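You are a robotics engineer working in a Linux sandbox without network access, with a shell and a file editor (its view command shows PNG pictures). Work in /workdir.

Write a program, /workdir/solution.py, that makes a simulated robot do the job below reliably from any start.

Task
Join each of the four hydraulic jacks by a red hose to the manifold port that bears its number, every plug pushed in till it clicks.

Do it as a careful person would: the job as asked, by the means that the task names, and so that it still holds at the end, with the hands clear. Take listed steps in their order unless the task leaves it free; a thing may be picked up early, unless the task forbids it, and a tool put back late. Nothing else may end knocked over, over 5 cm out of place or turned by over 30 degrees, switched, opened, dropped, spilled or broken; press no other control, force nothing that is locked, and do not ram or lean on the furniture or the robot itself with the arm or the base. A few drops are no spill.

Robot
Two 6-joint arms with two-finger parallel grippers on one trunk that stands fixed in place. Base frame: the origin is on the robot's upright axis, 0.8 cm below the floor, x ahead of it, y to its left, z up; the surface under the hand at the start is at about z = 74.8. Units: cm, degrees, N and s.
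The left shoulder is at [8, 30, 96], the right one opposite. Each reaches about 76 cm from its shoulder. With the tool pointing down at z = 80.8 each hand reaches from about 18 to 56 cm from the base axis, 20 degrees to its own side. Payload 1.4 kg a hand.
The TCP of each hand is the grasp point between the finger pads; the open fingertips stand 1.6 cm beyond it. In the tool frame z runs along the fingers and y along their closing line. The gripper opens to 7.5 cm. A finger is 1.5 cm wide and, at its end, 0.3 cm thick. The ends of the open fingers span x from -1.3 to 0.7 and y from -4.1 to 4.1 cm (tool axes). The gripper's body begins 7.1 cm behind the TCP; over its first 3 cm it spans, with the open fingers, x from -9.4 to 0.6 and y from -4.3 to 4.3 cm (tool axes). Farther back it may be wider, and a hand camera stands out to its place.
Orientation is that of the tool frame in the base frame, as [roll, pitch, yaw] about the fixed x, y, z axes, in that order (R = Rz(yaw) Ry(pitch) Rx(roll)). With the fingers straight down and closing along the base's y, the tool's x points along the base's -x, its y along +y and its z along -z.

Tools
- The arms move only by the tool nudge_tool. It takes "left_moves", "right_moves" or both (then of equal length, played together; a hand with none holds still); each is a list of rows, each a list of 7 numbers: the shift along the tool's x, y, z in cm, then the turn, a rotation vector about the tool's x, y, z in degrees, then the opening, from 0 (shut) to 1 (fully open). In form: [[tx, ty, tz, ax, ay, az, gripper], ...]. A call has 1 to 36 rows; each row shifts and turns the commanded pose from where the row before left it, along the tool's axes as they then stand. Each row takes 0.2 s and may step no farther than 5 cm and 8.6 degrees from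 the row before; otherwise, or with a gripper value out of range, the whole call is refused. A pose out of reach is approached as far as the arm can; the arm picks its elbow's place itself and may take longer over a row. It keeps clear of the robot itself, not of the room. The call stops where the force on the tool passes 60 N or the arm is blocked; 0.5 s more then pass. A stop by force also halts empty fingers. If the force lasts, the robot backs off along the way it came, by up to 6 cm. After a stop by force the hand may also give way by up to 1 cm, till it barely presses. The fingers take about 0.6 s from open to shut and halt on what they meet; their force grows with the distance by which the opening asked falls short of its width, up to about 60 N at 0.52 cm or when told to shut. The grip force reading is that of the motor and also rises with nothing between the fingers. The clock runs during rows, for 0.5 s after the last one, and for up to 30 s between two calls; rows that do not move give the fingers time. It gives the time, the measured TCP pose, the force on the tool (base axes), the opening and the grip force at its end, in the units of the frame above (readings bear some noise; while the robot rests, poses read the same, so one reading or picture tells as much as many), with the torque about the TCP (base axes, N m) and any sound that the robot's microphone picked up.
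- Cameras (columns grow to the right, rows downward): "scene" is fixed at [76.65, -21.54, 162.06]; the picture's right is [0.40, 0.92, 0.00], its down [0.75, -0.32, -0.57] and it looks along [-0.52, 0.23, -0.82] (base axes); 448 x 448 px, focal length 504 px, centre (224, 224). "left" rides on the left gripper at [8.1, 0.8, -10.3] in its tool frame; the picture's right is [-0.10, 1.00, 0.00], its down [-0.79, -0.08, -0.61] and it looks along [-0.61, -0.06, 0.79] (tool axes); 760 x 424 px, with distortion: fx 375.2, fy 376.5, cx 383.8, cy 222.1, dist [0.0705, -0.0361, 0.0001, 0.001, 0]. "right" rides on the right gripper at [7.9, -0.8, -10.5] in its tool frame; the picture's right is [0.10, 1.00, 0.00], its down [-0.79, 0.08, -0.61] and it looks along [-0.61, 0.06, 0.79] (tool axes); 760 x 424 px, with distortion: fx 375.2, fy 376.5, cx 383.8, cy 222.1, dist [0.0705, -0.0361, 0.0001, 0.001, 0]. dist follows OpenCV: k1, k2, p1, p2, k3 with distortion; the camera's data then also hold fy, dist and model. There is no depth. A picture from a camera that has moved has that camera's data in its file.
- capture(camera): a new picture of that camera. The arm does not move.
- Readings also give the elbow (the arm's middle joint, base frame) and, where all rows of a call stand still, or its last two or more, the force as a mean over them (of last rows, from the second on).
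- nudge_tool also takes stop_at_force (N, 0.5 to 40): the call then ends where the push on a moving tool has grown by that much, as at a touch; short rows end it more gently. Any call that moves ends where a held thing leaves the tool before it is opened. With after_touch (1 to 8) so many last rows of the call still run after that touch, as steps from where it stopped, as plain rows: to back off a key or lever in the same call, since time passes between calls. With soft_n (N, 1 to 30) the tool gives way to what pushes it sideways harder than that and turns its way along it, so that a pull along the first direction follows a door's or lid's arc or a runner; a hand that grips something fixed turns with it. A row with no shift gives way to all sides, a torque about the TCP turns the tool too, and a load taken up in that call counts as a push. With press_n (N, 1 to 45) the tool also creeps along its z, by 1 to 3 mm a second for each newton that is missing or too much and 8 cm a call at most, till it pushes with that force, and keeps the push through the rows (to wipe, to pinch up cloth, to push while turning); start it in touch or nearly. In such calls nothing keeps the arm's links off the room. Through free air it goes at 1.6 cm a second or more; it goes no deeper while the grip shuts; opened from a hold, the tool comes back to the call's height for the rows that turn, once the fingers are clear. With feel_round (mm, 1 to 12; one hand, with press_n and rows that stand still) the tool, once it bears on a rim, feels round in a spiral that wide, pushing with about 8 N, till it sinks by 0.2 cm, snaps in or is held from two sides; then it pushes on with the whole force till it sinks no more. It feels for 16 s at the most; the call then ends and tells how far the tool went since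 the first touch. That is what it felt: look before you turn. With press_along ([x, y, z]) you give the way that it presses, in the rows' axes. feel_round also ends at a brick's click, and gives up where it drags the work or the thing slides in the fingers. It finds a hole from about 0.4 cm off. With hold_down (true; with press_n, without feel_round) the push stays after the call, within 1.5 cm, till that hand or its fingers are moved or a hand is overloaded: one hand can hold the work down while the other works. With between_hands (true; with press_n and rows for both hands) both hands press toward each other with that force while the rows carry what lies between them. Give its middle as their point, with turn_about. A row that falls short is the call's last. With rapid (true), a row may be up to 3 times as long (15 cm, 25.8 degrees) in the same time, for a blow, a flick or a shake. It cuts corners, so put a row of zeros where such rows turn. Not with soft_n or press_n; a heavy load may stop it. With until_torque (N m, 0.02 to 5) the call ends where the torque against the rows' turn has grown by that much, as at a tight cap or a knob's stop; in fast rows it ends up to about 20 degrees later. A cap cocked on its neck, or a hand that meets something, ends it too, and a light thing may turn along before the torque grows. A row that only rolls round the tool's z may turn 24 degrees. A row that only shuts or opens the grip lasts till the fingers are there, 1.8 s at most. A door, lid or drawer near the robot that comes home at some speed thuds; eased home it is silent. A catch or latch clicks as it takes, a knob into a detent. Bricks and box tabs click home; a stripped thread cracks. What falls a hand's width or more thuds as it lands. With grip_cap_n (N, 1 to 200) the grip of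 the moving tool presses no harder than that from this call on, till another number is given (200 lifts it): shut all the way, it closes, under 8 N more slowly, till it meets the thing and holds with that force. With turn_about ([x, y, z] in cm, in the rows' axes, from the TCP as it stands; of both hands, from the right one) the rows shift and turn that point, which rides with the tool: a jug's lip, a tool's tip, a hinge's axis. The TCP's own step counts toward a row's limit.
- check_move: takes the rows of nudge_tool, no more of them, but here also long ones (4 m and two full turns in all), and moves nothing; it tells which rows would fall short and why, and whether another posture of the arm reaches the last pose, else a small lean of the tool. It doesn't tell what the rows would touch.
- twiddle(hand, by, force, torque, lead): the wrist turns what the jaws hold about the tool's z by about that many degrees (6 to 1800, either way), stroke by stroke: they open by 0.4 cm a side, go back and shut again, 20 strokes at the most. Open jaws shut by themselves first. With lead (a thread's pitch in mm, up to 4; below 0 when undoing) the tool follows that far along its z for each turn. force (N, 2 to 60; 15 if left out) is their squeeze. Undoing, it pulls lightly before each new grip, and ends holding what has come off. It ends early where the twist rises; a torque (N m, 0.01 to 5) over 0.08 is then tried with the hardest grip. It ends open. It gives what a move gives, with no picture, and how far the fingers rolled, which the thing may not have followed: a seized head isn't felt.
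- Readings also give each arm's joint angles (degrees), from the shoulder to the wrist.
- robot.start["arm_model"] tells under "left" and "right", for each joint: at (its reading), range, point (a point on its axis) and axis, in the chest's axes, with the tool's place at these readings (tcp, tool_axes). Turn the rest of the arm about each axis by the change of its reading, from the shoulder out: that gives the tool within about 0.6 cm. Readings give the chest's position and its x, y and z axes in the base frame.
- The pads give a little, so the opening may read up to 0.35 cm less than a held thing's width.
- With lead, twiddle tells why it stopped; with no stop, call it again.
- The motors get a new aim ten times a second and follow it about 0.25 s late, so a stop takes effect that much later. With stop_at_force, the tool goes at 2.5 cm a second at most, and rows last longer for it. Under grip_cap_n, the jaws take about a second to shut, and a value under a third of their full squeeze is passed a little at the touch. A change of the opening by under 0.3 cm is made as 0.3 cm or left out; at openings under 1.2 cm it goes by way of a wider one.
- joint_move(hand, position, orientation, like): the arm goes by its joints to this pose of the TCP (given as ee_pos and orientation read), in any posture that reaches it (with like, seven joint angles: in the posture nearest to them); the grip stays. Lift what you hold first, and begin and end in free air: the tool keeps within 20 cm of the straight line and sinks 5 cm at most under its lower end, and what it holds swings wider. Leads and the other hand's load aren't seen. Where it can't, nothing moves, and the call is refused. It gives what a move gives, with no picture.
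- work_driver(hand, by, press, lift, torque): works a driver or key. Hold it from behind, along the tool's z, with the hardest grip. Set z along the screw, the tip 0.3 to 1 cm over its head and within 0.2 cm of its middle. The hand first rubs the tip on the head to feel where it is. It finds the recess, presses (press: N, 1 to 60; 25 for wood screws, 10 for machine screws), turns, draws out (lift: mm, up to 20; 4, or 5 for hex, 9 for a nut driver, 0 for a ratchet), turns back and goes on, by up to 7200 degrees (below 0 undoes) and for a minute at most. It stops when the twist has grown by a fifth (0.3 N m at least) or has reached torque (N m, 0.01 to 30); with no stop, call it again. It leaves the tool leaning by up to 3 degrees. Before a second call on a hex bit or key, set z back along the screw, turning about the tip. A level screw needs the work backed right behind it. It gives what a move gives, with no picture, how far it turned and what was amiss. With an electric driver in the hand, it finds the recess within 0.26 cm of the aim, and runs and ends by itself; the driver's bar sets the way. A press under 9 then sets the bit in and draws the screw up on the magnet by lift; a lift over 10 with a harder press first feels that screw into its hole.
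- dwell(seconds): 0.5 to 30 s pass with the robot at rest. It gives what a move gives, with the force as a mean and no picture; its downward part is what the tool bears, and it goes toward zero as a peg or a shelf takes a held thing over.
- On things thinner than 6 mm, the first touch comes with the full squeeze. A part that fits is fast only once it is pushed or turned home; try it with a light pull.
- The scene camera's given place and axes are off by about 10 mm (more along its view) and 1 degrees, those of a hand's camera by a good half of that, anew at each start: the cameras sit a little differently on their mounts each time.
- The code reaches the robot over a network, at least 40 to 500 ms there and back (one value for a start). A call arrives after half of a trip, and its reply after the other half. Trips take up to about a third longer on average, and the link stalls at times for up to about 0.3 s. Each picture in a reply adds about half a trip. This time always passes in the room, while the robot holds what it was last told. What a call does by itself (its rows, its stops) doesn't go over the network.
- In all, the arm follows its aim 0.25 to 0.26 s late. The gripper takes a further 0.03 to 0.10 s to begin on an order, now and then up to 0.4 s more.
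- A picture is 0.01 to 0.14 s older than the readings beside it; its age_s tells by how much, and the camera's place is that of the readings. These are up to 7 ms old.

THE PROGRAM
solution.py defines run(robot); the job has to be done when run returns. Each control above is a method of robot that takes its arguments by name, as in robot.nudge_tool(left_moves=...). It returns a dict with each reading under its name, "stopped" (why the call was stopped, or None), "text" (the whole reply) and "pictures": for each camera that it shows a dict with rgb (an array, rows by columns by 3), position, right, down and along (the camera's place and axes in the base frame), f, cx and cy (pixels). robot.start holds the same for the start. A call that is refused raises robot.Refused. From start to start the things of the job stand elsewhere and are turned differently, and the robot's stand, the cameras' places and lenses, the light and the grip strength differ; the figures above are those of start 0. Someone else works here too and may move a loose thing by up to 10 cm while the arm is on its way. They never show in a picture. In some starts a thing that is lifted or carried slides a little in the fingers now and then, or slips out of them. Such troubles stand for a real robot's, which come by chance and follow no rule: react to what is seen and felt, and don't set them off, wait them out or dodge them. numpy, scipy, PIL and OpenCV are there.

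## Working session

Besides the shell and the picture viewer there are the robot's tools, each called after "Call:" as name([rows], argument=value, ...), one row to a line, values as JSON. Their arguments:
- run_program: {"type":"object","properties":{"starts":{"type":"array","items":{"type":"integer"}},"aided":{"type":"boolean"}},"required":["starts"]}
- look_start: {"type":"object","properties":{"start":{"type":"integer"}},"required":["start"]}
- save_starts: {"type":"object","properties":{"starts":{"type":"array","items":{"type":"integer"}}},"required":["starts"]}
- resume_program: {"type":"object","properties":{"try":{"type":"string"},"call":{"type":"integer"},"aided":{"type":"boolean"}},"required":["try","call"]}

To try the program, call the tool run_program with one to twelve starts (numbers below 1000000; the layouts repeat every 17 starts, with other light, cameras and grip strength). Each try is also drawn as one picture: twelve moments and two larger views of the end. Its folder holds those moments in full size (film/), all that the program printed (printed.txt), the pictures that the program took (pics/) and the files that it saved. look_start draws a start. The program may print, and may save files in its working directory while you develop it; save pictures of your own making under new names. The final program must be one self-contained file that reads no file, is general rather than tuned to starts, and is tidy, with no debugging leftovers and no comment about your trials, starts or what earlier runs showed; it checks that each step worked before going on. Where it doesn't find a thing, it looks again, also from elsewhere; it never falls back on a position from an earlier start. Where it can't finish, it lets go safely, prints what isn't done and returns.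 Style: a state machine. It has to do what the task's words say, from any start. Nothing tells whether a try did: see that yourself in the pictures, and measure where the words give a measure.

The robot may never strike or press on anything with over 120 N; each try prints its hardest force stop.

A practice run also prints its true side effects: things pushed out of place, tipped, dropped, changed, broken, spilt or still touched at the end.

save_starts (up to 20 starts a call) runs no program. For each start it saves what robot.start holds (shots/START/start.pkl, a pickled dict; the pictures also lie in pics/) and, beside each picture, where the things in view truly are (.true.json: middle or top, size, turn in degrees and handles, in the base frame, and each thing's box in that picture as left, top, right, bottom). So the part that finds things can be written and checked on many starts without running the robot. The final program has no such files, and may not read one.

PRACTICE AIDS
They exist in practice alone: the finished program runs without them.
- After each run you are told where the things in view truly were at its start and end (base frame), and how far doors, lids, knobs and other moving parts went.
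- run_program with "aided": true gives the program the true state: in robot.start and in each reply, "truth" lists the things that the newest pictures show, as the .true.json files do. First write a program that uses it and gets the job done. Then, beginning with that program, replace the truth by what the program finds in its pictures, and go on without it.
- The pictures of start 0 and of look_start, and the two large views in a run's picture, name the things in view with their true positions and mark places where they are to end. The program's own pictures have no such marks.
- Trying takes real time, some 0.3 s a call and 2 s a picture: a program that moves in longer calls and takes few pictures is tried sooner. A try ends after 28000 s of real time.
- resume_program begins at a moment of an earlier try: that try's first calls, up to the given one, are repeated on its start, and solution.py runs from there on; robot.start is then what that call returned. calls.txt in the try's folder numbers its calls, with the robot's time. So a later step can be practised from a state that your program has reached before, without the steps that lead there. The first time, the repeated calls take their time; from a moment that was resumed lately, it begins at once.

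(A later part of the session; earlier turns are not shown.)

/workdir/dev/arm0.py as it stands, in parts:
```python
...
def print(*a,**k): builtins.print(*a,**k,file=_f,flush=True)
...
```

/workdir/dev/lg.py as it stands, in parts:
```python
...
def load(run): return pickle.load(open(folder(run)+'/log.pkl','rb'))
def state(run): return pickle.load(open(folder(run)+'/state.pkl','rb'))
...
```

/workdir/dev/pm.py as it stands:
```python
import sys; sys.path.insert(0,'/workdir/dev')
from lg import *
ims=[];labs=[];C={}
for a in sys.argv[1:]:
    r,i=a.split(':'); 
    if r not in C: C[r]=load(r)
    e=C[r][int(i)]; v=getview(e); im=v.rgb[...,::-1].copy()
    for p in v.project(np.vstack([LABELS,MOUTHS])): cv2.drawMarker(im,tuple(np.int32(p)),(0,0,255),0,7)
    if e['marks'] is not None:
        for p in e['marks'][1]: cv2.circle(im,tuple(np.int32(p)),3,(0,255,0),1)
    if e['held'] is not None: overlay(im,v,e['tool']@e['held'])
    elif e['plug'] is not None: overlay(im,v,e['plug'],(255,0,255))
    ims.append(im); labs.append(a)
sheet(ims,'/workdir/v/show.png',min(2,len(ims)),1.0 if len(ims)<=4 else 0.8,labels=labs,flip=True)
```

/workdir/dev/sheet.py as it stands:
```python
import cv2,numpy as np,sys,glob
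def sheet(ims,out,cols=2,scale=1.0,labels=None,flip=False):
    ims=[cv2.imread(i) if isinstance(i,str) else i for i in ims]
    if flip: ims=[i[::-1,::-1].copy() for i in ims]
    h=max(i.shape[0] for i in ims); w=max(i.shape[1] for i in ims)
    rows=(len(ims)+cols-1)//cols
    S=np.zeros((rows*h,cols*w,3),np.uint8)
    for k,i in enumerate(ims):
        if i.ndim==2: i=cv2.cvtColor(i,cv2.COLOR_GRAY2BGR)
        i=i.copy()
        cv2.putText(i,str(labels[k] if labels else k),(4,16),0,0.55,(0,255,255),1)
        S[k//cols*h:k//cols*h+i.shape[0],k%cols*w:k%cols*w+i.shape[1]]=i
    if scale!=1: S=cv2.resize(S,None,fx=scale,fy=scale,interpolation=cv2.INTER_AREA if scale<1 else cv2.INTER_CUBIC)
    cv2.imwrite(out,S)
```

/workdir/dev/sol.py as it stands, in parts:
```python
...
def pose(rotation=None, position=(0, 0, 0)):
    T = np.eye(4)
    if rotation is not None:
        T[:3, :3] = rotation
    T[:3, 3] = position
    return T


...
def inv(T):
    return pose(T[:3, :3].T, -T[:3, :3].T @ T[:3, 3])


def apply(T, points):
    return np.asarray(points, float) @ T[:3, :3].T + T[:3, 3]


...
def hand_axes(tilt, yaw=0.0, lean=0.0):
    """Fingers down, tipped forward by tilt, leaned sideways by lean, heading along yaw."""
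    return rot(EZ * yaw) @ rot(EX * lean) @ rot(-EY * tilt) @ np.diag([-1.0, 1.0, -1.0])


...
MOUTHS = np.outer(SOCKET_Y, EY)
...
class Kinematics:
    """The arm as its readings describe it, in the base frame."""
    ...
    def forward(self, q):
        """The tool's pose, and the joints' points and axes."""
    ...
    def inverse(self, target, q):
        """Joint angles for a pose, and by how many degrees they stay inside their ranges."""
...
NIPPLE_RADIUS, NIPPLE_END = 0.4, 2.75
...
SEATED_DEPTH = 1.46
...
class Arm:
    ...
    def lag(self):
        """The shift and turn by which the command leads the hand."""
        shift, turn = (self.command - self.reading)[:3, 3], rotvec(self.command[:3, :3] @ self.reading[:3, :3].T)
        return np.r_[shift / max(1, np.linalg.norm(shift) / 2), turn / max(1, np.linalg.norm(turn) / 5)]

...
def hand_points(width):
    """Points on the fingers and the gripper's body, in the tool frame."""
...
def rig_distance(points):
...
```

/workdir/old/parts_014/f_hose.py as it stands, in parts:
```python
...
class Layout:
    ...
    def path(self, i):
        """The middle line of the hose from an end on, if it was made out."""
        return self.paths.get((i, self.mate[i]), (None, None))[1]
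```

```bash
cd /workdir && python dev/pm.py 017_start12:142 017_start12:148 017_start12:49 017_start12:27; sed -n 90,97p runs/017_start12/log.txt | cut -c1-200; sed -n 144,152p runs/017_start12/calls.txt
```

```text
  163 c143 v47    held q 0.91 n 4 tip [0.72 0.03 0.18] ang [-0.65 -2.66  0.11] H [ 1.03  0.01 -0.83] tilt 27.6 w 2.06
  164 c144 v47   push 11 () kept 11 click 0
  164 c145 v48    held q 0.98 n 4 tip [1.16 0.01 0.04] ang [-0.44 -1.42 -0.17] H [ 1.04  0.01 -0.88] tilt 27.9 w 2.06
  165 c146 v48   push 15 () kept 15 click 0
  165 c147 v49    held q 0.87 n 4 tip [1.21 0.02 0.09] ang [-0.23 -3.23 -0.13] H [ 0.93  0.01 -0.87] tilt 25.0 w 2.06
  170 c151 v50    held q 0.93 n 5 tip [-2.16  0.18  0.01] ang [1.68 3.37 0.07] H [ 0.91  0.   -0.86] tilt 27.7 w 2.06
  170 c151 v50 == recover left 0
  178 c156 v50    down [-0.09 -0.02  0.04]
144 164.0 s nudge_tool
145 164.1 s capture
146 165.3 s nudge_tool
147 165.4 s capture
148 167.3 s nudge_tool
149 169.1 s nudge_tool
150 170.5 s nudge_tool
151 170.6 s capture
152 172.1 s nudge_tool
```

View /workdir/v/show.png

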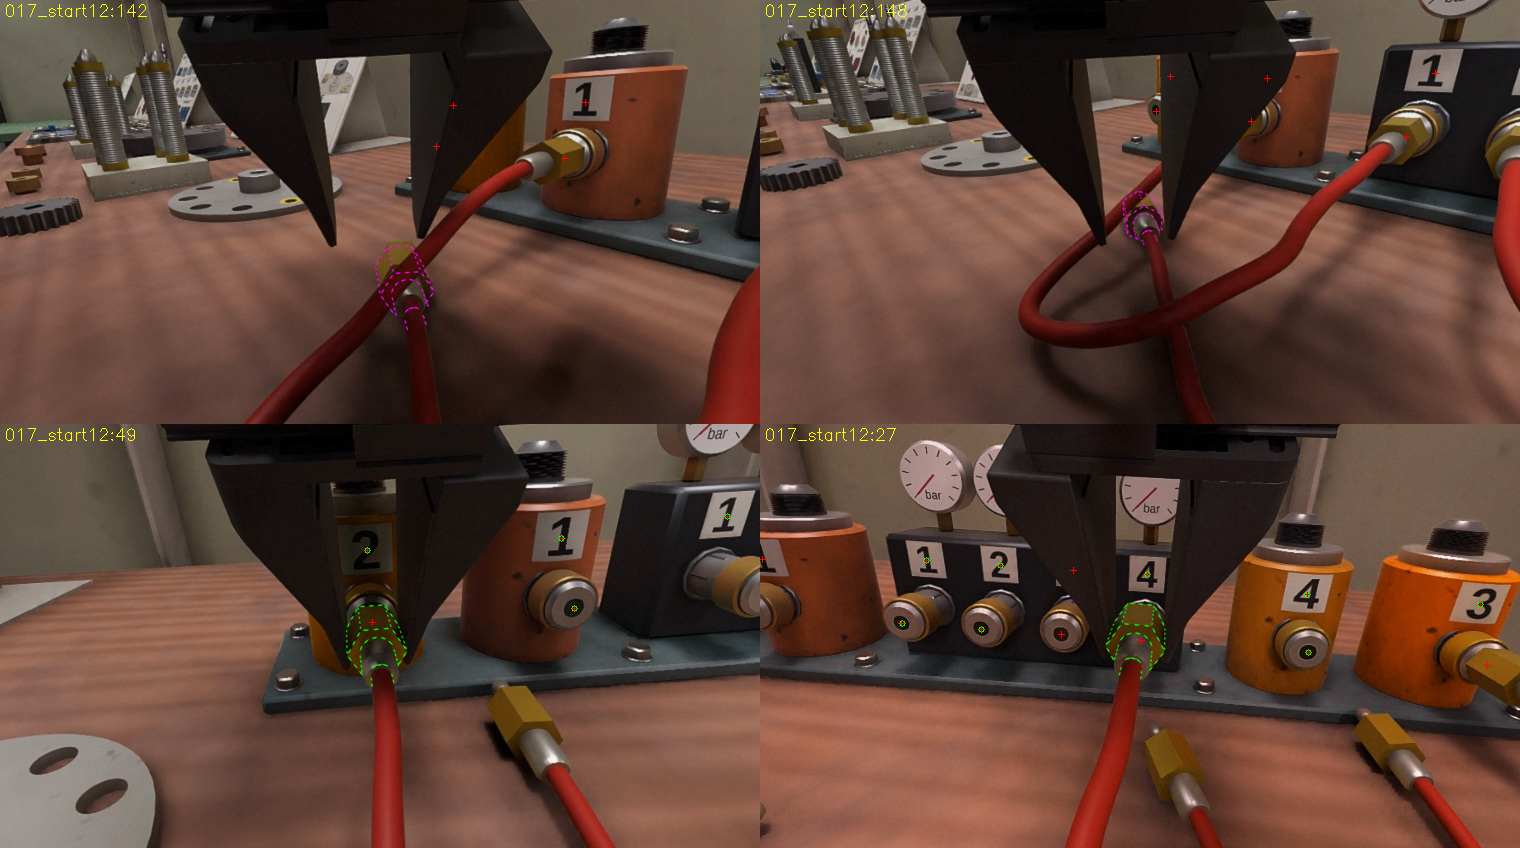

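```bash
cd /workdir && grep -B9 "SETBACK" runs/017_start5/log.txt | cut -c1-170 | sed -n 1,42p; echo; grep -B8 "MISS" runs/017_start9/log.txt | cut -c1-150 | head -20
```

```text
  349 c313 v122    held q 0.93 n 2 tip [-0.75  0.26  0.84] ang [-5.61 -1.7  -0.13] H [ 0.99 -0.01 -0.78] tilt 29.0 w 2.09
  351 c315 v123    held q 0.95 n 2 tip [-0.34 -0.14  0.06] ang [-5.92  0.24  0.1 ] H [ 0.97 -0.01 -0.78] tilt 29.8 w 2.09
  351 c315 v123 == push right 4
  352 c316 v123   push 3 () kept 3 click 0
  352 c317 v124    held q 0.89 n 3 tip [0.01 0.16 0.53] ang [-5.21 -1.69  0.49] H [ 0.92 -0.01 -0.74] tilt 28.4 w 2.09
  354 c318 v124   push 7 () kept 7 click 0
  354 c319 v125    held q 0.8 n 3 tip [-0.01  0.12  0.54] ang [-5.17 -0.81  0.68] H [ 0.91 -0.01 -0.74] tilt 28.9 w 2.09
  359 c322 v125 == recover right 4
  367 c327 v125    down [0.77 0.25 0.26]
  370 c329 v125 SETBACK the plug was not held well
--
  577 c519 v202    held q 0.93 n 2 tip [-0.83  0.1   0.57] ang [-2.63 -0.63  0.21] H [ 0.46 -0.01 -0.81] tilt 31.2 w 2.09
  579 c521 v203    held q 0.93 n 2 tip [-0.49 -0.12 -0.06] ang [-2.5  -0.07  0.31] H [ 0.44 -0.   -0.8 ] tilt 31.2 w 2.09
  579 c521 v203 == push right 4
  580 c522 v203   push 3 () kept 3 click 0
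  580 c523 v204    held q 0.91 n 3 tip [-0.06  0.19  0.53] ang [-2.05 -1.9   0.73] H [ 0.43 -0.   -0.77] tilt 30.4 w 2.09
  582 c524 v204   push 7 () kept 7 click 0
  582 c525 v205    held q 0.95 n 3 tip [-0.08  0.2   0.53] ang [-1.89 -1.21  0.95] H [ 0.42  0.01 -0.77] tilt 30.2 w 2.09
  586 c528 v205 == recover right 4
  595 c533 v205    down [0.74 0.22 0.27]
  598 c535 v205 SETBACK the plug was not held well
--
  603 c539 v206 == choose right 4
  603 c539 v206 options [(4, 'r', 4, 0, (0, 30)), (6, 'r', 40, 0, (0, 30)), (5, 'r', 44, 0, (0, 30))]
  603 c539 v206 chose [ -3.51 -15.99  -3.86] 17 for 4
  603 c539 v206 == drag right 4
  603 c539 v206 drag right [ -6.38 -16.86  -3.29] [-180.    30.  -163.2] to [ -7.38 -19.86  -3.29] [  0.    0.  -24.3]
  612 c542 v207    lying q 0.93 2 [ -3.32 -15.94  -3.9 ] [-2.82 -1.07 15.17] miss [ 0.6  -0.05]
  614 c544 v208    lying q 0.91 2 [ -3.38 -15.99  -3.86] [-3.35 -0.81 15.07] miss [-0.03 -0.16]
  617 c546 v208    down [0.52 0.21 0.27]
  619 c547 v208    pinched 2.09
  622 c549 v208 SETBACK a plug could not be pulled clear
--
  721 c649 v250    held q 0.95 n 2 tip [-0.5  -0.31 -0.18] ang [-2.85  0.12 -0.2 ] H [ 0.79 -0.   -0.82] tilt 30.6 w 2.09
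  722 c651 v251    held q 0.95 n 2 tip [-0.4  -0.2   0.07] ang [-2.62  0.03 -0.16] H [ 0.78 -0.01 -0.82] tilt 30.6 w 2.09
  722 c651 v251 == push right 4
  724 c652 v251   push 3 () kept 3 click 0
  724 c653 v252    held q 0.93 n 3 tip [-0.02  0.17  0.59] ang [-2.65 -1.19  0.38] H [ 0.73 -0.01 -0.8 ] tilt 30.7 w 2.09
  726 c654 v252   push 7 () kept 7 click 0
  726 c655 v253    held q 0.93 n 3 tip [0.04 0.06 0.78] ang [-3.59 -2.44 -0.48] H [ 0.76 -0.03 -0.79] tilt 29.0 w 2.09
  731 c658 v253 == recover right 4
  739 c663 v253    down [0.75 0.18 0.22]

  217 c180 v64    held q 0.96 n 7 tip [-0.47  0.1  -0.16] ang [-0.97  0.05  0.16] H [ 0.68 -0.01 -0.83] tilt 30.6 w 2.06
  218 c182 v65    held q 0.91 n 7 tip [-0.41 -0.    0.09] ang [-1.46 -0.17 -0.62] H [ 0.63 -0.01 -0.81] tilt 30.8 w 2.06
  218 c182 v65 == push left 5
  220 c183 v65   push 3 () kept 3 click 0
  220 c184 v66    held q 0.93 n 7 tip [-0.1  -0.13  0.48] ang [-1.23 -0.18 -0.38] H [ 0.6  -0.01 -0.81] tilt 31.1 w 2.06
  222 c185 v66   push 7 () kept 7 click 0
  222 c186 v67    held q 0.83 n 7 tip [-0.1  -0.13  0.48] ang [-0.84  0.15 -0.27] H [ 0.61 -0.01 -0.8 ] tilt 31.2 w 2.06
  226 c190 v68    held q 0.93 n 7 tip [-1.66  0.18 -0.  ] ang [ 0.16 -0.63  0.7 ] H [ 0.62  0.01 -0.8 ] tilt 30.6 w 2.06
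  226 c190 v68 MISS 5
--
  234 c200 v73    held q 0.98 n 7 tip [-0.4   0.12 -0.36] ang [-0.66  0.46 -0.01] H [ 0.67 -0.   -0.83] tilt 30.7 w 2.06
  236 c202 v74    held q 0.93 n 7 tip [-0.44 -0.05  0.07] ang [-0.39 -0.73 -0.14] H [ 0.68 -0.   -0.82] tilt 29.8 w 2.06
  236 c202 v74 == push left 5
  238 c203 v74   push 3 () kept 3 click 0
  238 c204 v75    held q 0.85 n 7 tip [-0.09 -0.21  0.51] ang [-1.48 -2.97 -0.27] H [ 0.59 -0.01 -0.77] tilt 28.9 w 2.06
  239 c205 v75   push 7 () kept 7 click 0
  239 c206 v76    held q 0.91 n 7 tip [-0.09 -0.28  0.59] ang [-2.43 -1.5  -0.57] H [ 0.59 -0.02 -0.78] tilt 29.4 w 2.06
  244 c210 v77    held q 0.87 n 7 tip [-1.65  0.05 -0.08] ang [-0.15  0.7   0.82] H [ 0.61  0.   -0.8 ] tilt 30.7 w 2.06
  244 c210 v77 MISS 5
--
```

```bash
cd /workdir && cat > dev/t_lag.py <<'E'
import sys; sys.path.insert(0,'/workdir/dev')
from lg import *
run=sys.argv[1]; a,b=map(int,sys.argv[2:4])
L=load(run); S=state(run)
K={s:Kinematics(S['start'],s) for s in ('left','right')}
prev=None
for i in range(a,b):
    e=L[i]; k=K[e['side']]
    qc=k.inverse(e['command']@inv(e['reading'])@k.forward(e['q'])[0],e['q'])[0]
    if prev is not None: print(i,e['side'][0],'%.0f'%e['clock'],'dq',e['q']-prev,'lag',qc-e['q'])
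    prev=e['q']
E
python dev/t_lag.py 017_start5 116 126;python dev/t_lag.py 017_start5 196 206; python dev/t_lag.py 017_start5 243 253; python dev/t_lag.py 017_start9 58 76
```

```text
117 r 337 dq [ 0.   0.1 -0.3  0.3  0.1  0.1] lag [ -3.01  -2.01  -4.86 -19.45   7.8    1.53]
118 r 339 dq [-0.1 -0.1  0.2 -0.1 -0.2  0. ] lag [ -2.86  -1.91  -4.88 -19.54   8.22   1.9 ]
119 r 341 dq [-0.3 -0.2  0.5  4.4 -1.3 -0.1] lag [-0.1  -0.11  0.28  1.99 -0.87 -0.08]
120 r 346 dq [ 3.1 -2.6  6.7 -8.6  3.4  1.1] lag [ 0.34 -1.07  0.47  4.66 -2.58  0.52]
121 r 347 dq [ 0.   0.  -0.2  0.7 -0.4  0.1] lag [ 0.12 -1.22  0.42  4.48 -2.73  0.5 ]
122 r 349 dq [-0.5  0.  -2.1  0.7 -0.3 -0.3] lag [-0.07 -0.26  0.38  4.63 -2.84  0.25]
123 r 351 dq [-0.9  1.8 -1.7  1.1 -0.5 -0.7] lag [-0.03 -0.04  0.28  4.38 -2.56  0.02]
124 r 352 dq [-0.3  0.3 -1.1 -0.3  0.4 -0.1] lag [-0.13 -0.33 -0.01  1.38 -1.38  0.29]
125 r 354 dq [-0.4  0.1 -0.4  0.5 -0.3  0. ] lag [-1.42  0.03 -2.36 -2.61  1.04  0.45]
197 r 566 dq [ 0.  -0.2  0.   0.1  0.   0.1] lag [ 0.47 -0.93 -0.07  5.34 -2.27  0.54]
198 r 568 dq [-0.3  0.  -1.   0.2  0.8 -0.2] lag [-0.01 -0.79 -0.62  2.32 -1.68  0.42]
199 r 569 dq [-0.4  0.  -0.1  0.1  0.   0. ] lag [-1.18 -0.91 -2.13 -1.82  0.69  0.64]
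200 r 574 dq [ 1.4 -1.2  3.1  0.1 -1.1  0.7] lag [ 0.36 -1.49  1.02  4.05 -2.99  0.3 ]
201 r 576 dq [ 0.  -0.7  1.2 -1.1  0.  -0.1] lag [ 0.31 -1.27  0.64  4.21 -2.71  0.18]
202 r 577 dq [-0.4  0.2 -1.2 -0.2  0.3 -0.7] lag [ 0.21 -0.53  0.54  4.46 -2.42  0.3 ]
203 r 579 dq [-0.5  1.5 -1.2  0.4 -0.1 -0.1] lag [ 0.17 -0.22 -0.23  4.98 -2.48  0.07]
204 r 580 dq [-0.3  0.1 -0.9 -0.5  0.7  0. ] lag [-0.07 -0.39 -0.86  2.74 -1.47  0.35]
205 r 582 dq [-0.3  0.4 -1.1  1.3 -0.2 -0.1] lag [-1.37 -0.77 -1.67 -2.72  0.71  0.62]
244 r 711 dq [0.  0.  0.1 0.  0.  0. ] lag [ 0.11 -1.8   1.05  4.41 -2.88 -0.09]
245 r 713 dq [-0.3  0.  -0.5 -0.3 -0.3 -1.4] lag [-0.19 -0.94 -0.05  4.82 -3.05 -0.06]
246 r 714 dq [-0.8  0.7 -1.8  0.5 -0.1 -0.2] lag [-0.12 -0.41  0.15  4.83 -2.96 -0.06]
247 r 716 dq [-0.2  0.9 -0.1 -0.2  0.   0.1] lag [ 0.04 -0.71  0.69  3.77 -2.6   0.11]
248 r 718 dq [0.2 0.  0.  0.  0.  0. ] lag [ 0.1  -0.98  0.93  3.7  -2.56  0.05]
249 r 719 dq [ 0.  -0.1  0.8 -0.9  0.  -0.1] lag [ 0.16 -1.31  0.51  4.59 -2.54  0.03]
250 r 721 dq [ 0.3 -0.3 -0.2  0.9  0.2  0. ] lag [ 0.18 -1.38  0.3   4.59 -2.74 -0.03]
251 r 722 dq [-0.1 -0.2 -0.3  0.2 -0.2  0. ] lag [ 0.15 -1.3   0.4   4.37 -2.77 -0.11]
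252 r 724 dq [ 0.  -0.1 -0.4 -1.2  0.7 -0.2] lag [-0.21 -1.04 -0.82  2.7  -2.02  0.19]
59 l 209 dq [-1.6  3.3 -1.5 -2.1 -1.6 -1.2] lag [-0.23  0.57 -1.82  2.27 -1.63  0.72]
60 l 211 dq [-0.7  1.2 -1.2 -0.9 -0.1 -0.5] lag [ 0.07  0.86 -2.2   2.66 -1.05  1.01]
61 l 212 dq [ 0.1  0.9 -1.6  0.2  0.5 -0.1] lag [-0.02  0.75 -1.86  2.65 -0.85  0.98]
62 l 214 dq [ 0.   0.   0.5 -0.3  0.5  0.2] lag [-0.02  0.35 -1.44  2.55 -0.81  1.03]
63 l 215 dq [ 0.  -0.2  0.9 -0.6  0.   0. ] lag [-0.02  0.16 -1.87  2.85 -0.75  1.07]
64 l 217 dq [ 0.   0.  -0.5  0.6  0.   0. ] lag [-0.04  0.07 -1.92  2.75 -0.88  0.85]
65 l 218 dq [ 0.1 -0.3  0.1 -0.3  0.  -0.5] lag [-0.05  0.16 -2.06  3.02 -1.05  1.08]
66 l 220 dq [-0.3  0.1 -1.2  0.7  0.4  0.3] lag [-0.55  0.42 -2.74 -0.32  0.2   1.14]
67 l 222 dq [-0.1  0.3 -0.5  0.4  0.1  0. ] lag [-1.52  0.22 -3.72 -4.97  2.32  1.27]
68 l 226 dq [ 1.5 -2.2  5.3 -2.7  0.4  1.2] lag [ 0.07 -0.01 -1.82  2.89 -1.09  1.58]
69 l 228 dq [ 0.   0.   0.   0.  -0.4  0.1] lag [ 0.04  0.18 -2.26  3.27 -1.21  1.26]
70 l 229 dq [-0.2  0.5 -2.9  1.6 -0.2 -0.6] lag [-0.22  0.94 -1.86  2.84 -1.35  1.07]
71 l 231 dq [-1.4  2.1 -1.5  0.9 -1.  -0.7] lag [-0.19  0.86 -2.09  3.01 -1.28  0.77]
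72 l 233 dq [ 0.   0.   0.   0.1  0.  -0.3] lag [-0.07  0.4  -1.84  2.66 -1.02  0.88]
73 l 234 dq [ 0.3 -0.1  0.2 -0.5  0.2  0.1] lag [ 0.04 -0.04 -1.53  2.41 -0.8   1.07]
74 l 236 dq [ 0.3 -0.5  0.3 -0.1  0.2  0.1] lag [ 0.09 -0.21 -1.35  2.39 -0.65  1.29]
75 l 238 dq [-0.3 -0.3  0.1 -1.2  0.6  0. ] lag [-0.45  0.24 -3.3   1.05  0.3   1.17]
```

```bash
cd /workdir && cat > dev/t_lag2.py <<'E'
import sys; sys.path.insert(0,'/workdir/dev')
from lg import *
for run in sys.argv[1:]:
    L=load(run); S=state(run)
    K={s:Kinematics(S['start'],s) for s in ('left','right')}
    for side in ('left','right'):
        rows=[]
        for e in L:
            if e['side']!=side: continue
            k=K[side]; qc=k.inverse(e['command']@inv(e['reading'])@k.forward(e['q'])[0],e['q'])[0]
            rows.append((e['clock'],e['q'],qc))
        t=np.array([r[0] for r in rows]); q=np.array([r[1] for r in rows]); c=np.array([r[2] for r in rows]); lag=c-q
        ok=np.r_[False,(np.diff(t)<2.4)&(np.abs(np.diff(lag[:,3]))<1.3)]
        use=np.flatnonzero(ok&np.roll(ok,1))
        out=[];fs=np.arange(0,1,0.05)
        for f in fs:
            s=np.zeros(6); err=np.zeros_like(q)
            for i in range(1,len(t)):
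                dc=c[i]-c[i-1]; dq=q[i]-q[i-1]
                sn=np.clip(s+dc,-f,f); err[i]=dq-(dc-(sn-s))
                s=np.where(np.abs(dq)>0.25,np.sign(dq)*f,np.clip(s+dc-dq,-f,f)) if ok[i] else sn
                s=sn
            out.append(np.sqrt((err[use]**2).mean(0)))
        out=np.array(out); print(run,side,len(use),'f',fs[out.argmin(0)],'rms0',out[0],'rms',out.min(0))
E
python dev/t_lag2.py 017_start5 017_start9 017_start0 017_start12
```

```text
017_start5 left 21 f [0.1  0.3  0.25 0.2  0.25 0.15] rms0 [0.13 0.25 0.33 0.39 0.28 0.14] rms [0.11 0.13 0.25 0.28 0.22 0.11]
017_start5 right 86 f [0.1  0.5  0.2  0.25 0.15 0.2 ] rms0 [0.15 0.47 0.3  0.3  0.2  0.21] rms [0.1  0.13 0.24 0.25 0.18 0.16]
017_start9 left 26 f [0.15 0.45 0.2  0.05 0.3  0.2 ] rms0 [0.14 0.31 0.29 0.22 0.25 0.18] rms [0.12 0.13 0.25 0.21 0.17 0.14]
017_start9 right 14 f [0.15 0.45 0.15 0.35 0.3  0.15] rms0 [0.16 0.47 0.4  0.55 0.26 0.2 ] rms [0.09 0.12 0.34 0.49 0.09 0.14]
017_start0 left 19 f [0.   0.15 0.15 0.2  0.25 0.05] rms0 [0.14 0.29 0.25 0.26 0.24 0.21] rms [0.14 0.26 0.21 0.2  0.16 0.2 ]
017_start0 right 19 f [0.1  0.45 0.25 0.15 0.2  0.15] rms0 [0.14 0.38 0.39 0.33 0.24 0.17] rms [0.12 0.21 0.32 0.29 0.19 0.11]
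017_start12 left 18 f [0.   0.5  0.2  0.2  0.5  0.25] rms0 [0.28 0.44 0.43 0.42 0.34 0.38] rms [0.28 0.15 0.39 0.38 0.16 0.32]
017_start12 right 12 f [0.15 0.3  0.15 0.1  0.3  0.15] rms0 [0.14 0.31 0.55 0.51 0.34 0.24] rms [0.1  0.15 0.53 0.49 0.2  0.18]
```

```bash
cd /workdir && grep -l "joint_move\|check_move" -r dev old | head; cat > solution.py <<'E'
def show(tag,r,s='right'): print(tag,r[s+'_ee_pos'],r[s+'_orientation'],r['clock'])
def run(robot):
    show('start',robot.start)
    r=robot.check_move(right_moves=[[0,0,0,0,0,0,1]]); print(r['text'][:500],list(r))
    Z=[[0,0,0,0,0,0,1]]*2
    show('zero',robot.nudge_tool(right_moves=Z))
    show('up5',robot.nudge_tool(right_moves=[[0,0,-5,0,0,0,1]]+Z))
    show('y+20',robot.nudge_tool(right_moves=[[0,5,0,0,0,0,1]]*4+Z))
    r=robot.joint_move(hand='right',position=[35,-25,92],orientation=[180,30,180],like=robot.start['right_joint angles']); show('jm',r); print([l for l in r['text'].split('\n') if not l.startswith(('left','right','chest'))])
    for i in range(2): show('zero',robot.nudge_tool(right_moves=Z))
    show('y+20',robot.nudge_tool(right_moves=[[0,5,0,0,0,0,1]]*4+Z))
    show('y-20',robot.nudge_tool(right_moves=[[0,-5,0,0,0,0,1]]*4+Z))
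    r=robot.joint_move(hand='right',position=[35,-25,92],orientation=[180,30,180],like=robot.start['right_joint angles']); show('jm',r)
    show('zero',robot.nudge_tool(right_moves=Z))
E
```

```text
(no output)
```

Call:
run_program(starts=[5])

```text
start 5: the program ran to its end; ended at 14 s after 11 calls; force stops 0; side effects: none; picture: runs/018_start5/film.png
truly, at the start (base frame, cm): red hydraulic hose middle [27.2, 21.2, 75.5]; hose plug middle [32.0, 10.0, 75.9], turned -137.0 degrees; hose plug middle [38.9, 16.4, 75.9], turned -129.0 degrees; red hydraulic hose middle [33.0, 9.6, 75.5]; hose plug middle [44.5, 6.6, 75.9], turned -90.0 degrees; hose plug middle [44.5, 12.6, 75.9], turned -90.0 degrees; red hydraulic hose middle [29.7, -11.3, 75.5]; hose plug middle [42.6, -10.2, 75.9], turned -101.0 degrees; hose plug middle [37.7, -21.0, 75.9], turned -122.0 degrees; red hydraulic hose middle [28.6, -33.6, 75.5]; hose plug middle [37.4, -24.8, 75.9], turned -63.0 degrees; hose plug middle [41.2, -34.6, 75.9], turned -77.0 degrees; top plate middle [43.5, 34.5, 76.0], turned -91.0 degrees; filter candle middle [40.0, 47.3, 82.1], turned -91.0 degrees; filter candle middle [40.2, 52.9, 82.1], turned -91.0 degrees; candle holder middle [37.3, 50.1, 76.1], turned -91.0 degrees
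truly, at the end (base frame, cm): red hydraulic hose middle [27.2, 21.2, 75.5]; hose plug middle [32.0, 10.0, 75.9], turned -137.0 degrees; hose plug middle [38.9, 16.4, 75.9], turned -129.0 degrees; red hydraulic hose middle [33.0, 9.6, 75.5]; hose plug middle [44.5, 6.6, 75.9], turned -90.0 degrees; hose plug middle [44.5, 12.6, 75.9], turned -90.0 degrees; red hydraulic hose middle [29.7, -11.3, 75.5]; hose plug middle [42.6, -10.2, 75.9], turned -101.0 degrees; hose plug middle [37.7, -21.0, 75.9], turned -122.0 degrees; red hydraulic hose middle [28.6, -33.6, 75.5]; hose plug middle [37.4, -24.8, 75.9], turned -63.0 degrees; hose plug middle [41.2, -34.6, 75.9], turned -77.0 degrees; top plate middle [43.5, 34.5, 76.0], turned -91.0 degrees; filter candle middle [40.0, 47.3, 82.1], turned -91.0 degrees; filter candle middle [40.2, 52.9, 82.1], turned -91.0 degrees; candle holder middle [37.3, 50.1, 76.1], turned -91.0 degrees
start [39.9, -30.0, 88.32] [-179.7, 0.2, -179.6] 0.0
every row is in reach ['stopped', 'text', 'every row is in reach', 'pictures']
zero [39.9, -29.98, 88.32] [-179.7, 0.2, -179.6] 1.2
up5 [39.88, -29.97, 93.06] [-179.7, 0.0, -179.6] 2.5
y+20 [39.73, -9.74, 93.38] [179.7, 0.4, -179.3] 4.5
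jm [35.09, -24.89, 91.98] [179.7, 29.6, 180.0] 6.1
['clock: 6.1']
zero [35.09, -24.89, 91.97] [179.8, 29.6, 180.0] 7.2
zero [35.09, -24.89, 91.97] [179.8, 29.6, 180.0] 8.3
y+20 [34.88, -5.02, 92.12] [179.5, 29.9, -179.8] 10.2
y-20 [35.12, -24.91, 91.94] [-179.7, 29.7, 179.8] 12.2
jm [35.05, -25.0, 91.9] [-179.7, 29.7, 179.8] 13.1
zero [35.05, -25.0, 91.9] [-179.7, 29.7, 179.8] 14.2
```

```bash
cd /workdir && python dev/t_lag.py 017_start0 0 18 | sed 's/dq.*lag/lag/' | paste - - ; python dev/t_lag.py 017_start9 0 18 | sed 's/dq.*lag/lag/'| paste - -;  grep '!!' runs/017_start9/log.txt | cut -c1-200 | head -5; grep '!!' runs/017_start5/log.txt | grep -v snap | cut -c1-200 | head
```

```text
1 r 9 lag [-0.49 -0.48  0.52  0.11 -0.47 -0.6 ]	2 r 11 lag [-0.06 -0.05  0.63 -0.49 -0.23 -0.31]
3 r 13 lag [ 0.13  0.22 -0.21  0.15  0.07  0.1 ]	4 l 21 lag [ 0.17  0.29 -0.15 -0.01  0.06  0.13]
5 l 23 lag [ 0.64  0.47 -0.42  0.03 -0.05  0.53]	6 l 25 lag [ 0.12  0.13  0.14 -0.39 -0.24 -0.07]
7 l 27 lag [ 0.18  0.34 -0.14  0.03  0.39  0.09]	8 l 31 lag [ 0.51 -0.52  0.67 -0.22 -0.04  0.45]
9 l 39 lag [-0.07  0.65 -0.07 -0.33  0.27 -0.21]	10 l 41 lag [-0.14  0.6  -0.43 -0.39 -0.23 -0.21]
11 l 47 lag [ 0.01 -0.8  -0.47  0.42 -0.04 -0.  ]	12 l 50 lag [ 0.06 -0.09  0.   -0.18  0.36  0.2 ]
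13 l 52 lag [-0.08  0.11 -0.02 -0.89  0.52 -0.3 ]	14 l 53 lag [-0.29  0.21 -0.19 -0.69  0.24 -0.42]
15 l 54 lag [-0.35 -0.03 -0.   -0.38 -0.24 -0.32]	16 l 56 lag [-0.74 -0.22 -1.18 -2.27  0.94 -0.32]
17 l 57 lag [-1.62 -0.41 -2.41 -6.79  2.72 -0.35]	
1 r 10 lag [-0.11 -0.32  0.38 -0.3  -0.26 -0.02]	2 r 12 lag [-0.09  0.56 -0.04 -0.21  0.32 -0.05]
3 r 14 lag [ 0.11  0.47 -0.44  0.32  0.01  0.29]	4 l 23 lag [-0.24 -0.02 -0.16  0.14 -0.03 -0.02]
5 l 26 lag [-0.15  0.25  0.    0.4  -0.6  -0.44]	6 l 28 lag [ 0.29  0.56 -0.18 -0.11 -0.01 -0.04]
7 l 31 lag [ 0.21  0.41 -0.1  -0.11  0.39  0.51]	8 l 36 lag [ 0.24  0.18 -0.36  0.08 -0.1   0.29]
9 l 45 lag [-0.08  0.52 -0.26  0.22 -0.2  -0.39]	10 l 47 lag [ 0.12  0.25 -0.23 -0.29  0.33  0.08]
11 l 53 lag [ 0.1  -0.7  -0.4   0.18  0.51 -0.01]	12 l 57 lag [-0.02  0.   -0.28 -0.23 -0.41  0.07]
13 l 59 lag [ 0.01  0.24 -0.75 -0.05 -0.43 -0.12]	14 l 61 lag [ 0.26  0.14 -0.53  0.1  -0.04 -0.05]
15 l 62 lag [ 0.29  0.06 -0.46 -0.    0.27 -0.11]	16 l 64 lag [ 0.25 -0.59 -1.1  -2.73 -0.36 -0.02]
17 l 66 lag [ 0.51 -0.86 -2.18 -8.73 -0.74 -0.08]	
   74 c62 v21    !! left ['heard: snap', 'stopped in row 4 (left hand): the arm was blocked; the commanded pose is now the measured '] F [-3.9, -0.8, -3.9]
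  124 c103 v36    !! right ['heard: snap', 'stopped in row 4 (right hand): the arm was blocked; the commanded pose is now the measured'] F [0.1, -0.6, -2.5]
  175 c146 v52    !! left ['heard: snap'] F [-15.1, 1.9, -6.2]
  262 c231 v87    !! left ['heard: snap'] F [-17.1, 0.6, -2.7]
  310 c271 v102    !! left ['heard: snap'] F [-15.6, 0.0, -4.8]
  341 c304 v118    !! right ['stopped in row 4 (right hand): the arm was blocked; the commanded pose is now the measured'] F [-2.5, -1.7, -0.3]
  938 c837 v317    !! left ['left hand out of reach, approached as far as the arm can: row 7 (row 7: the arm would meet'] F [4.7, -2.1, 0.9]
  941 c839 v317    !! left ['left hand out of reach, approached as far as the arm can: row 2 (row 2: the arm would meet'] F [4.8, 0.3, 0.3]
```

```bash
cd /workdir && python - <<'E'
import sys; sys.path.insert(0,'dev')
from lg import *
for s in (0,3):
  for tilt in (25,30,36):
    print(s,tilt,[round(rig_distance(apply(pose(hand_axes(tilt),MOUTHS[s]+[SEATED_DEPTH-NIPPLE_END-b,0,0.85]),hand_points(2.06))),2) for b in (0.4,0.6,0.8,1.0,1.2,1.4)])
E
grep -h -B2 "click 1" runs/017_start*/log.txt | grep held | sed 's/.*tip/tip/' | cut -c1-120
```

```text
0 25 [-0.42, -0.26, -0.26, -0.26, -0.07, 0.13]
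0 30 [0.21, 0.21, 0.32, 0.52, 0.72, 0.92]
0 36 [0.25, 0.45, 0.56, 0.76, 0.96, 1.16]
3 25 [-0.42, -0.26, -0.26, -0.26, -0.07, 0.13]
3 30 [0.21, 0.21, 0.32, 0.52, 0.72, 0.92]
3 36 [0.25, 0.45, 0.56, 0.76, 0.96, 1.16]
tip [1.21 0.05 0.04] ang [ 0.57 -0.42  0.35] H [ 1.18 -0.   -0.88] tilt 29.0 w 2.09
tip [1.28 0.02 0.01] ang [0.58 0.2  0.3 ] H [ 1.19  0.   -0.88] tilt 29.2 w 2.09
tip [ 1.41 -0.01 -0.08] ang [1.51 0.7  0.14] H [ 1.23 -0.02 -0.94] tilt 30.0 w 2.09
tip [ 1.46 -0.   -0.13] ang [ 1.02  2.76 -0.29] H [ 1.24 -0.02 -0.86] tilt 37.0 w 2.09
tip [ 1.15 -0.03  0.05] ang [ 2.41 -1.04 -1.02] H [ 1.37 -0.04 -0.8 ] tilt 30.4 w 2.17
tip [1.21 0.   0.01] ang [-0.11 -0.11 -0.86] H [ 1.19 -0.   -0.68] tilt 29.7 w 2.09
tip [1.4  0.17 0.48] ang [6.68 0.18 1.02] H [ 0.93 -0.   -0.63] tilt 35.8 w 2.09
tip [ 1.23 -0.04  0.03] ang [-0.51 -1.18  0.19] H [ 1.23  0.01 -0.88] tilt 28.8 w 2.09
tip [ 1.34  0.02 -0.06] ang [1.43 0.84 0.36] H [ 0.9   0.   -0.88] tilt 34.5 w 2.06
tip [1.12 0.02 0.06] ang [-1.41 -0.51 -0.26] H [ 0.59  0.01 -0.8 ] tilt 30.3 w 2.06
tip [0.91 0.01 0.14] ang [32.   -1.53 -0.56] H [ 0.53 -0.01 -0.89] tilt 30.7 w 1.82
tip [ 1.04 -0.01  0.02] ang [-28.11   1.59   0.18] H [ 1.01 -0.   -0.9 ] tilt 33.7 w 1.82
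tip [1.2  0.03 0.02] ang [1.06 0.2  0.51] H [ 1.04  0.01 -0.86] tilt 29.5 w 2.06
tip [ 1.21 -0.04 -0.01] ang [-0.24  0.36  0.16] H [ 0.77 -0.01 -0.86] tilt 30.4 w 2.06
tip [ 0.97 -0.03  0.06] ang [30.51 -0.18  0.04] H [ 0.81 -0.   -1.23] tilt 33.1 w 1.78
tip [ 1.2   0.04 -0.01] ang [1.86 1.38 0.33] H [ 1.16  0.   -0.86] tilt 31.3 w 2.06
tip [ 1.33 -0.   -0.1 ] ang [-3.48  2.04 -0.92] H [ 1.29 -0.01 -0.89] tilt 31.3 w 2.06
tip [ 1.61  0.28 -0.17] ang [4.53 0.65 0.54] H [ 1.18  0.01 -0.85] tilt 30.2 w 2.06
tip [ 1.23 -0.02 -0.09] ang [ 0.46  1.13 -0.17] H [ 0.92  0.01 -0.78] tilt 32.8 w 2.09
tip [ 1.27  0.02 -0.08] ang [58.97  1.49 -0.92] H [ 0.97 -0.   -0.9 ] tilt 30.3 w 2.09
tip [ 1.37 -0.1   0.01] ang [ 2.62 -1.12 -0.77] H [ 0.66 -0.01 -0.82] tilt 30.7 w 2.09
tip [ 1.34 -0.01 -0.08] ang [ 0.27  1.91 -0.43] H [ 0.86 -0.   -0.85] tilt 32.4 w 2.06
tip [ 1.36  0.   -0.07] ang [0.27 1.85 0.47] H [ 1.12  0.01 -0.89] tilt 31.3 w 2.06
tip [ 1.16  0.03 -0.01] ang [0.65 1.74 0.25] H [ 0.87  0.01 -0.84] tilt 33.3 w 2.06
tip [ 1.29  0.   -0.03] ang [0.08 1.74 0.19] H [ 0.63 -0.   -0.84] tilt 33.4 w 2.06
tip [ 1.3   0.06 -0.01] ang [ 0.85  1.73 -0.01] H [ 0.83  0.01 -0.81] tilt 33.1 w 2.06
tip [ 1.53 -0.02 -0.13] ang [ 1.38  2.26 -0.03] H [ 1.19  0.02 -0.99] tilt 40.3 w 2.06
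tip [1.68 0.15 0.12] ang [8.51 1.43 1.04] H [ 1.32  0.01 -0.81] tilt 36.6 w 2.03
tip [ 1.42  0.07 -0.12] ang [-2.26  1.45  0.41] H [ 1.22  0.   -0.86] tilt 39.0 w 2.06
```

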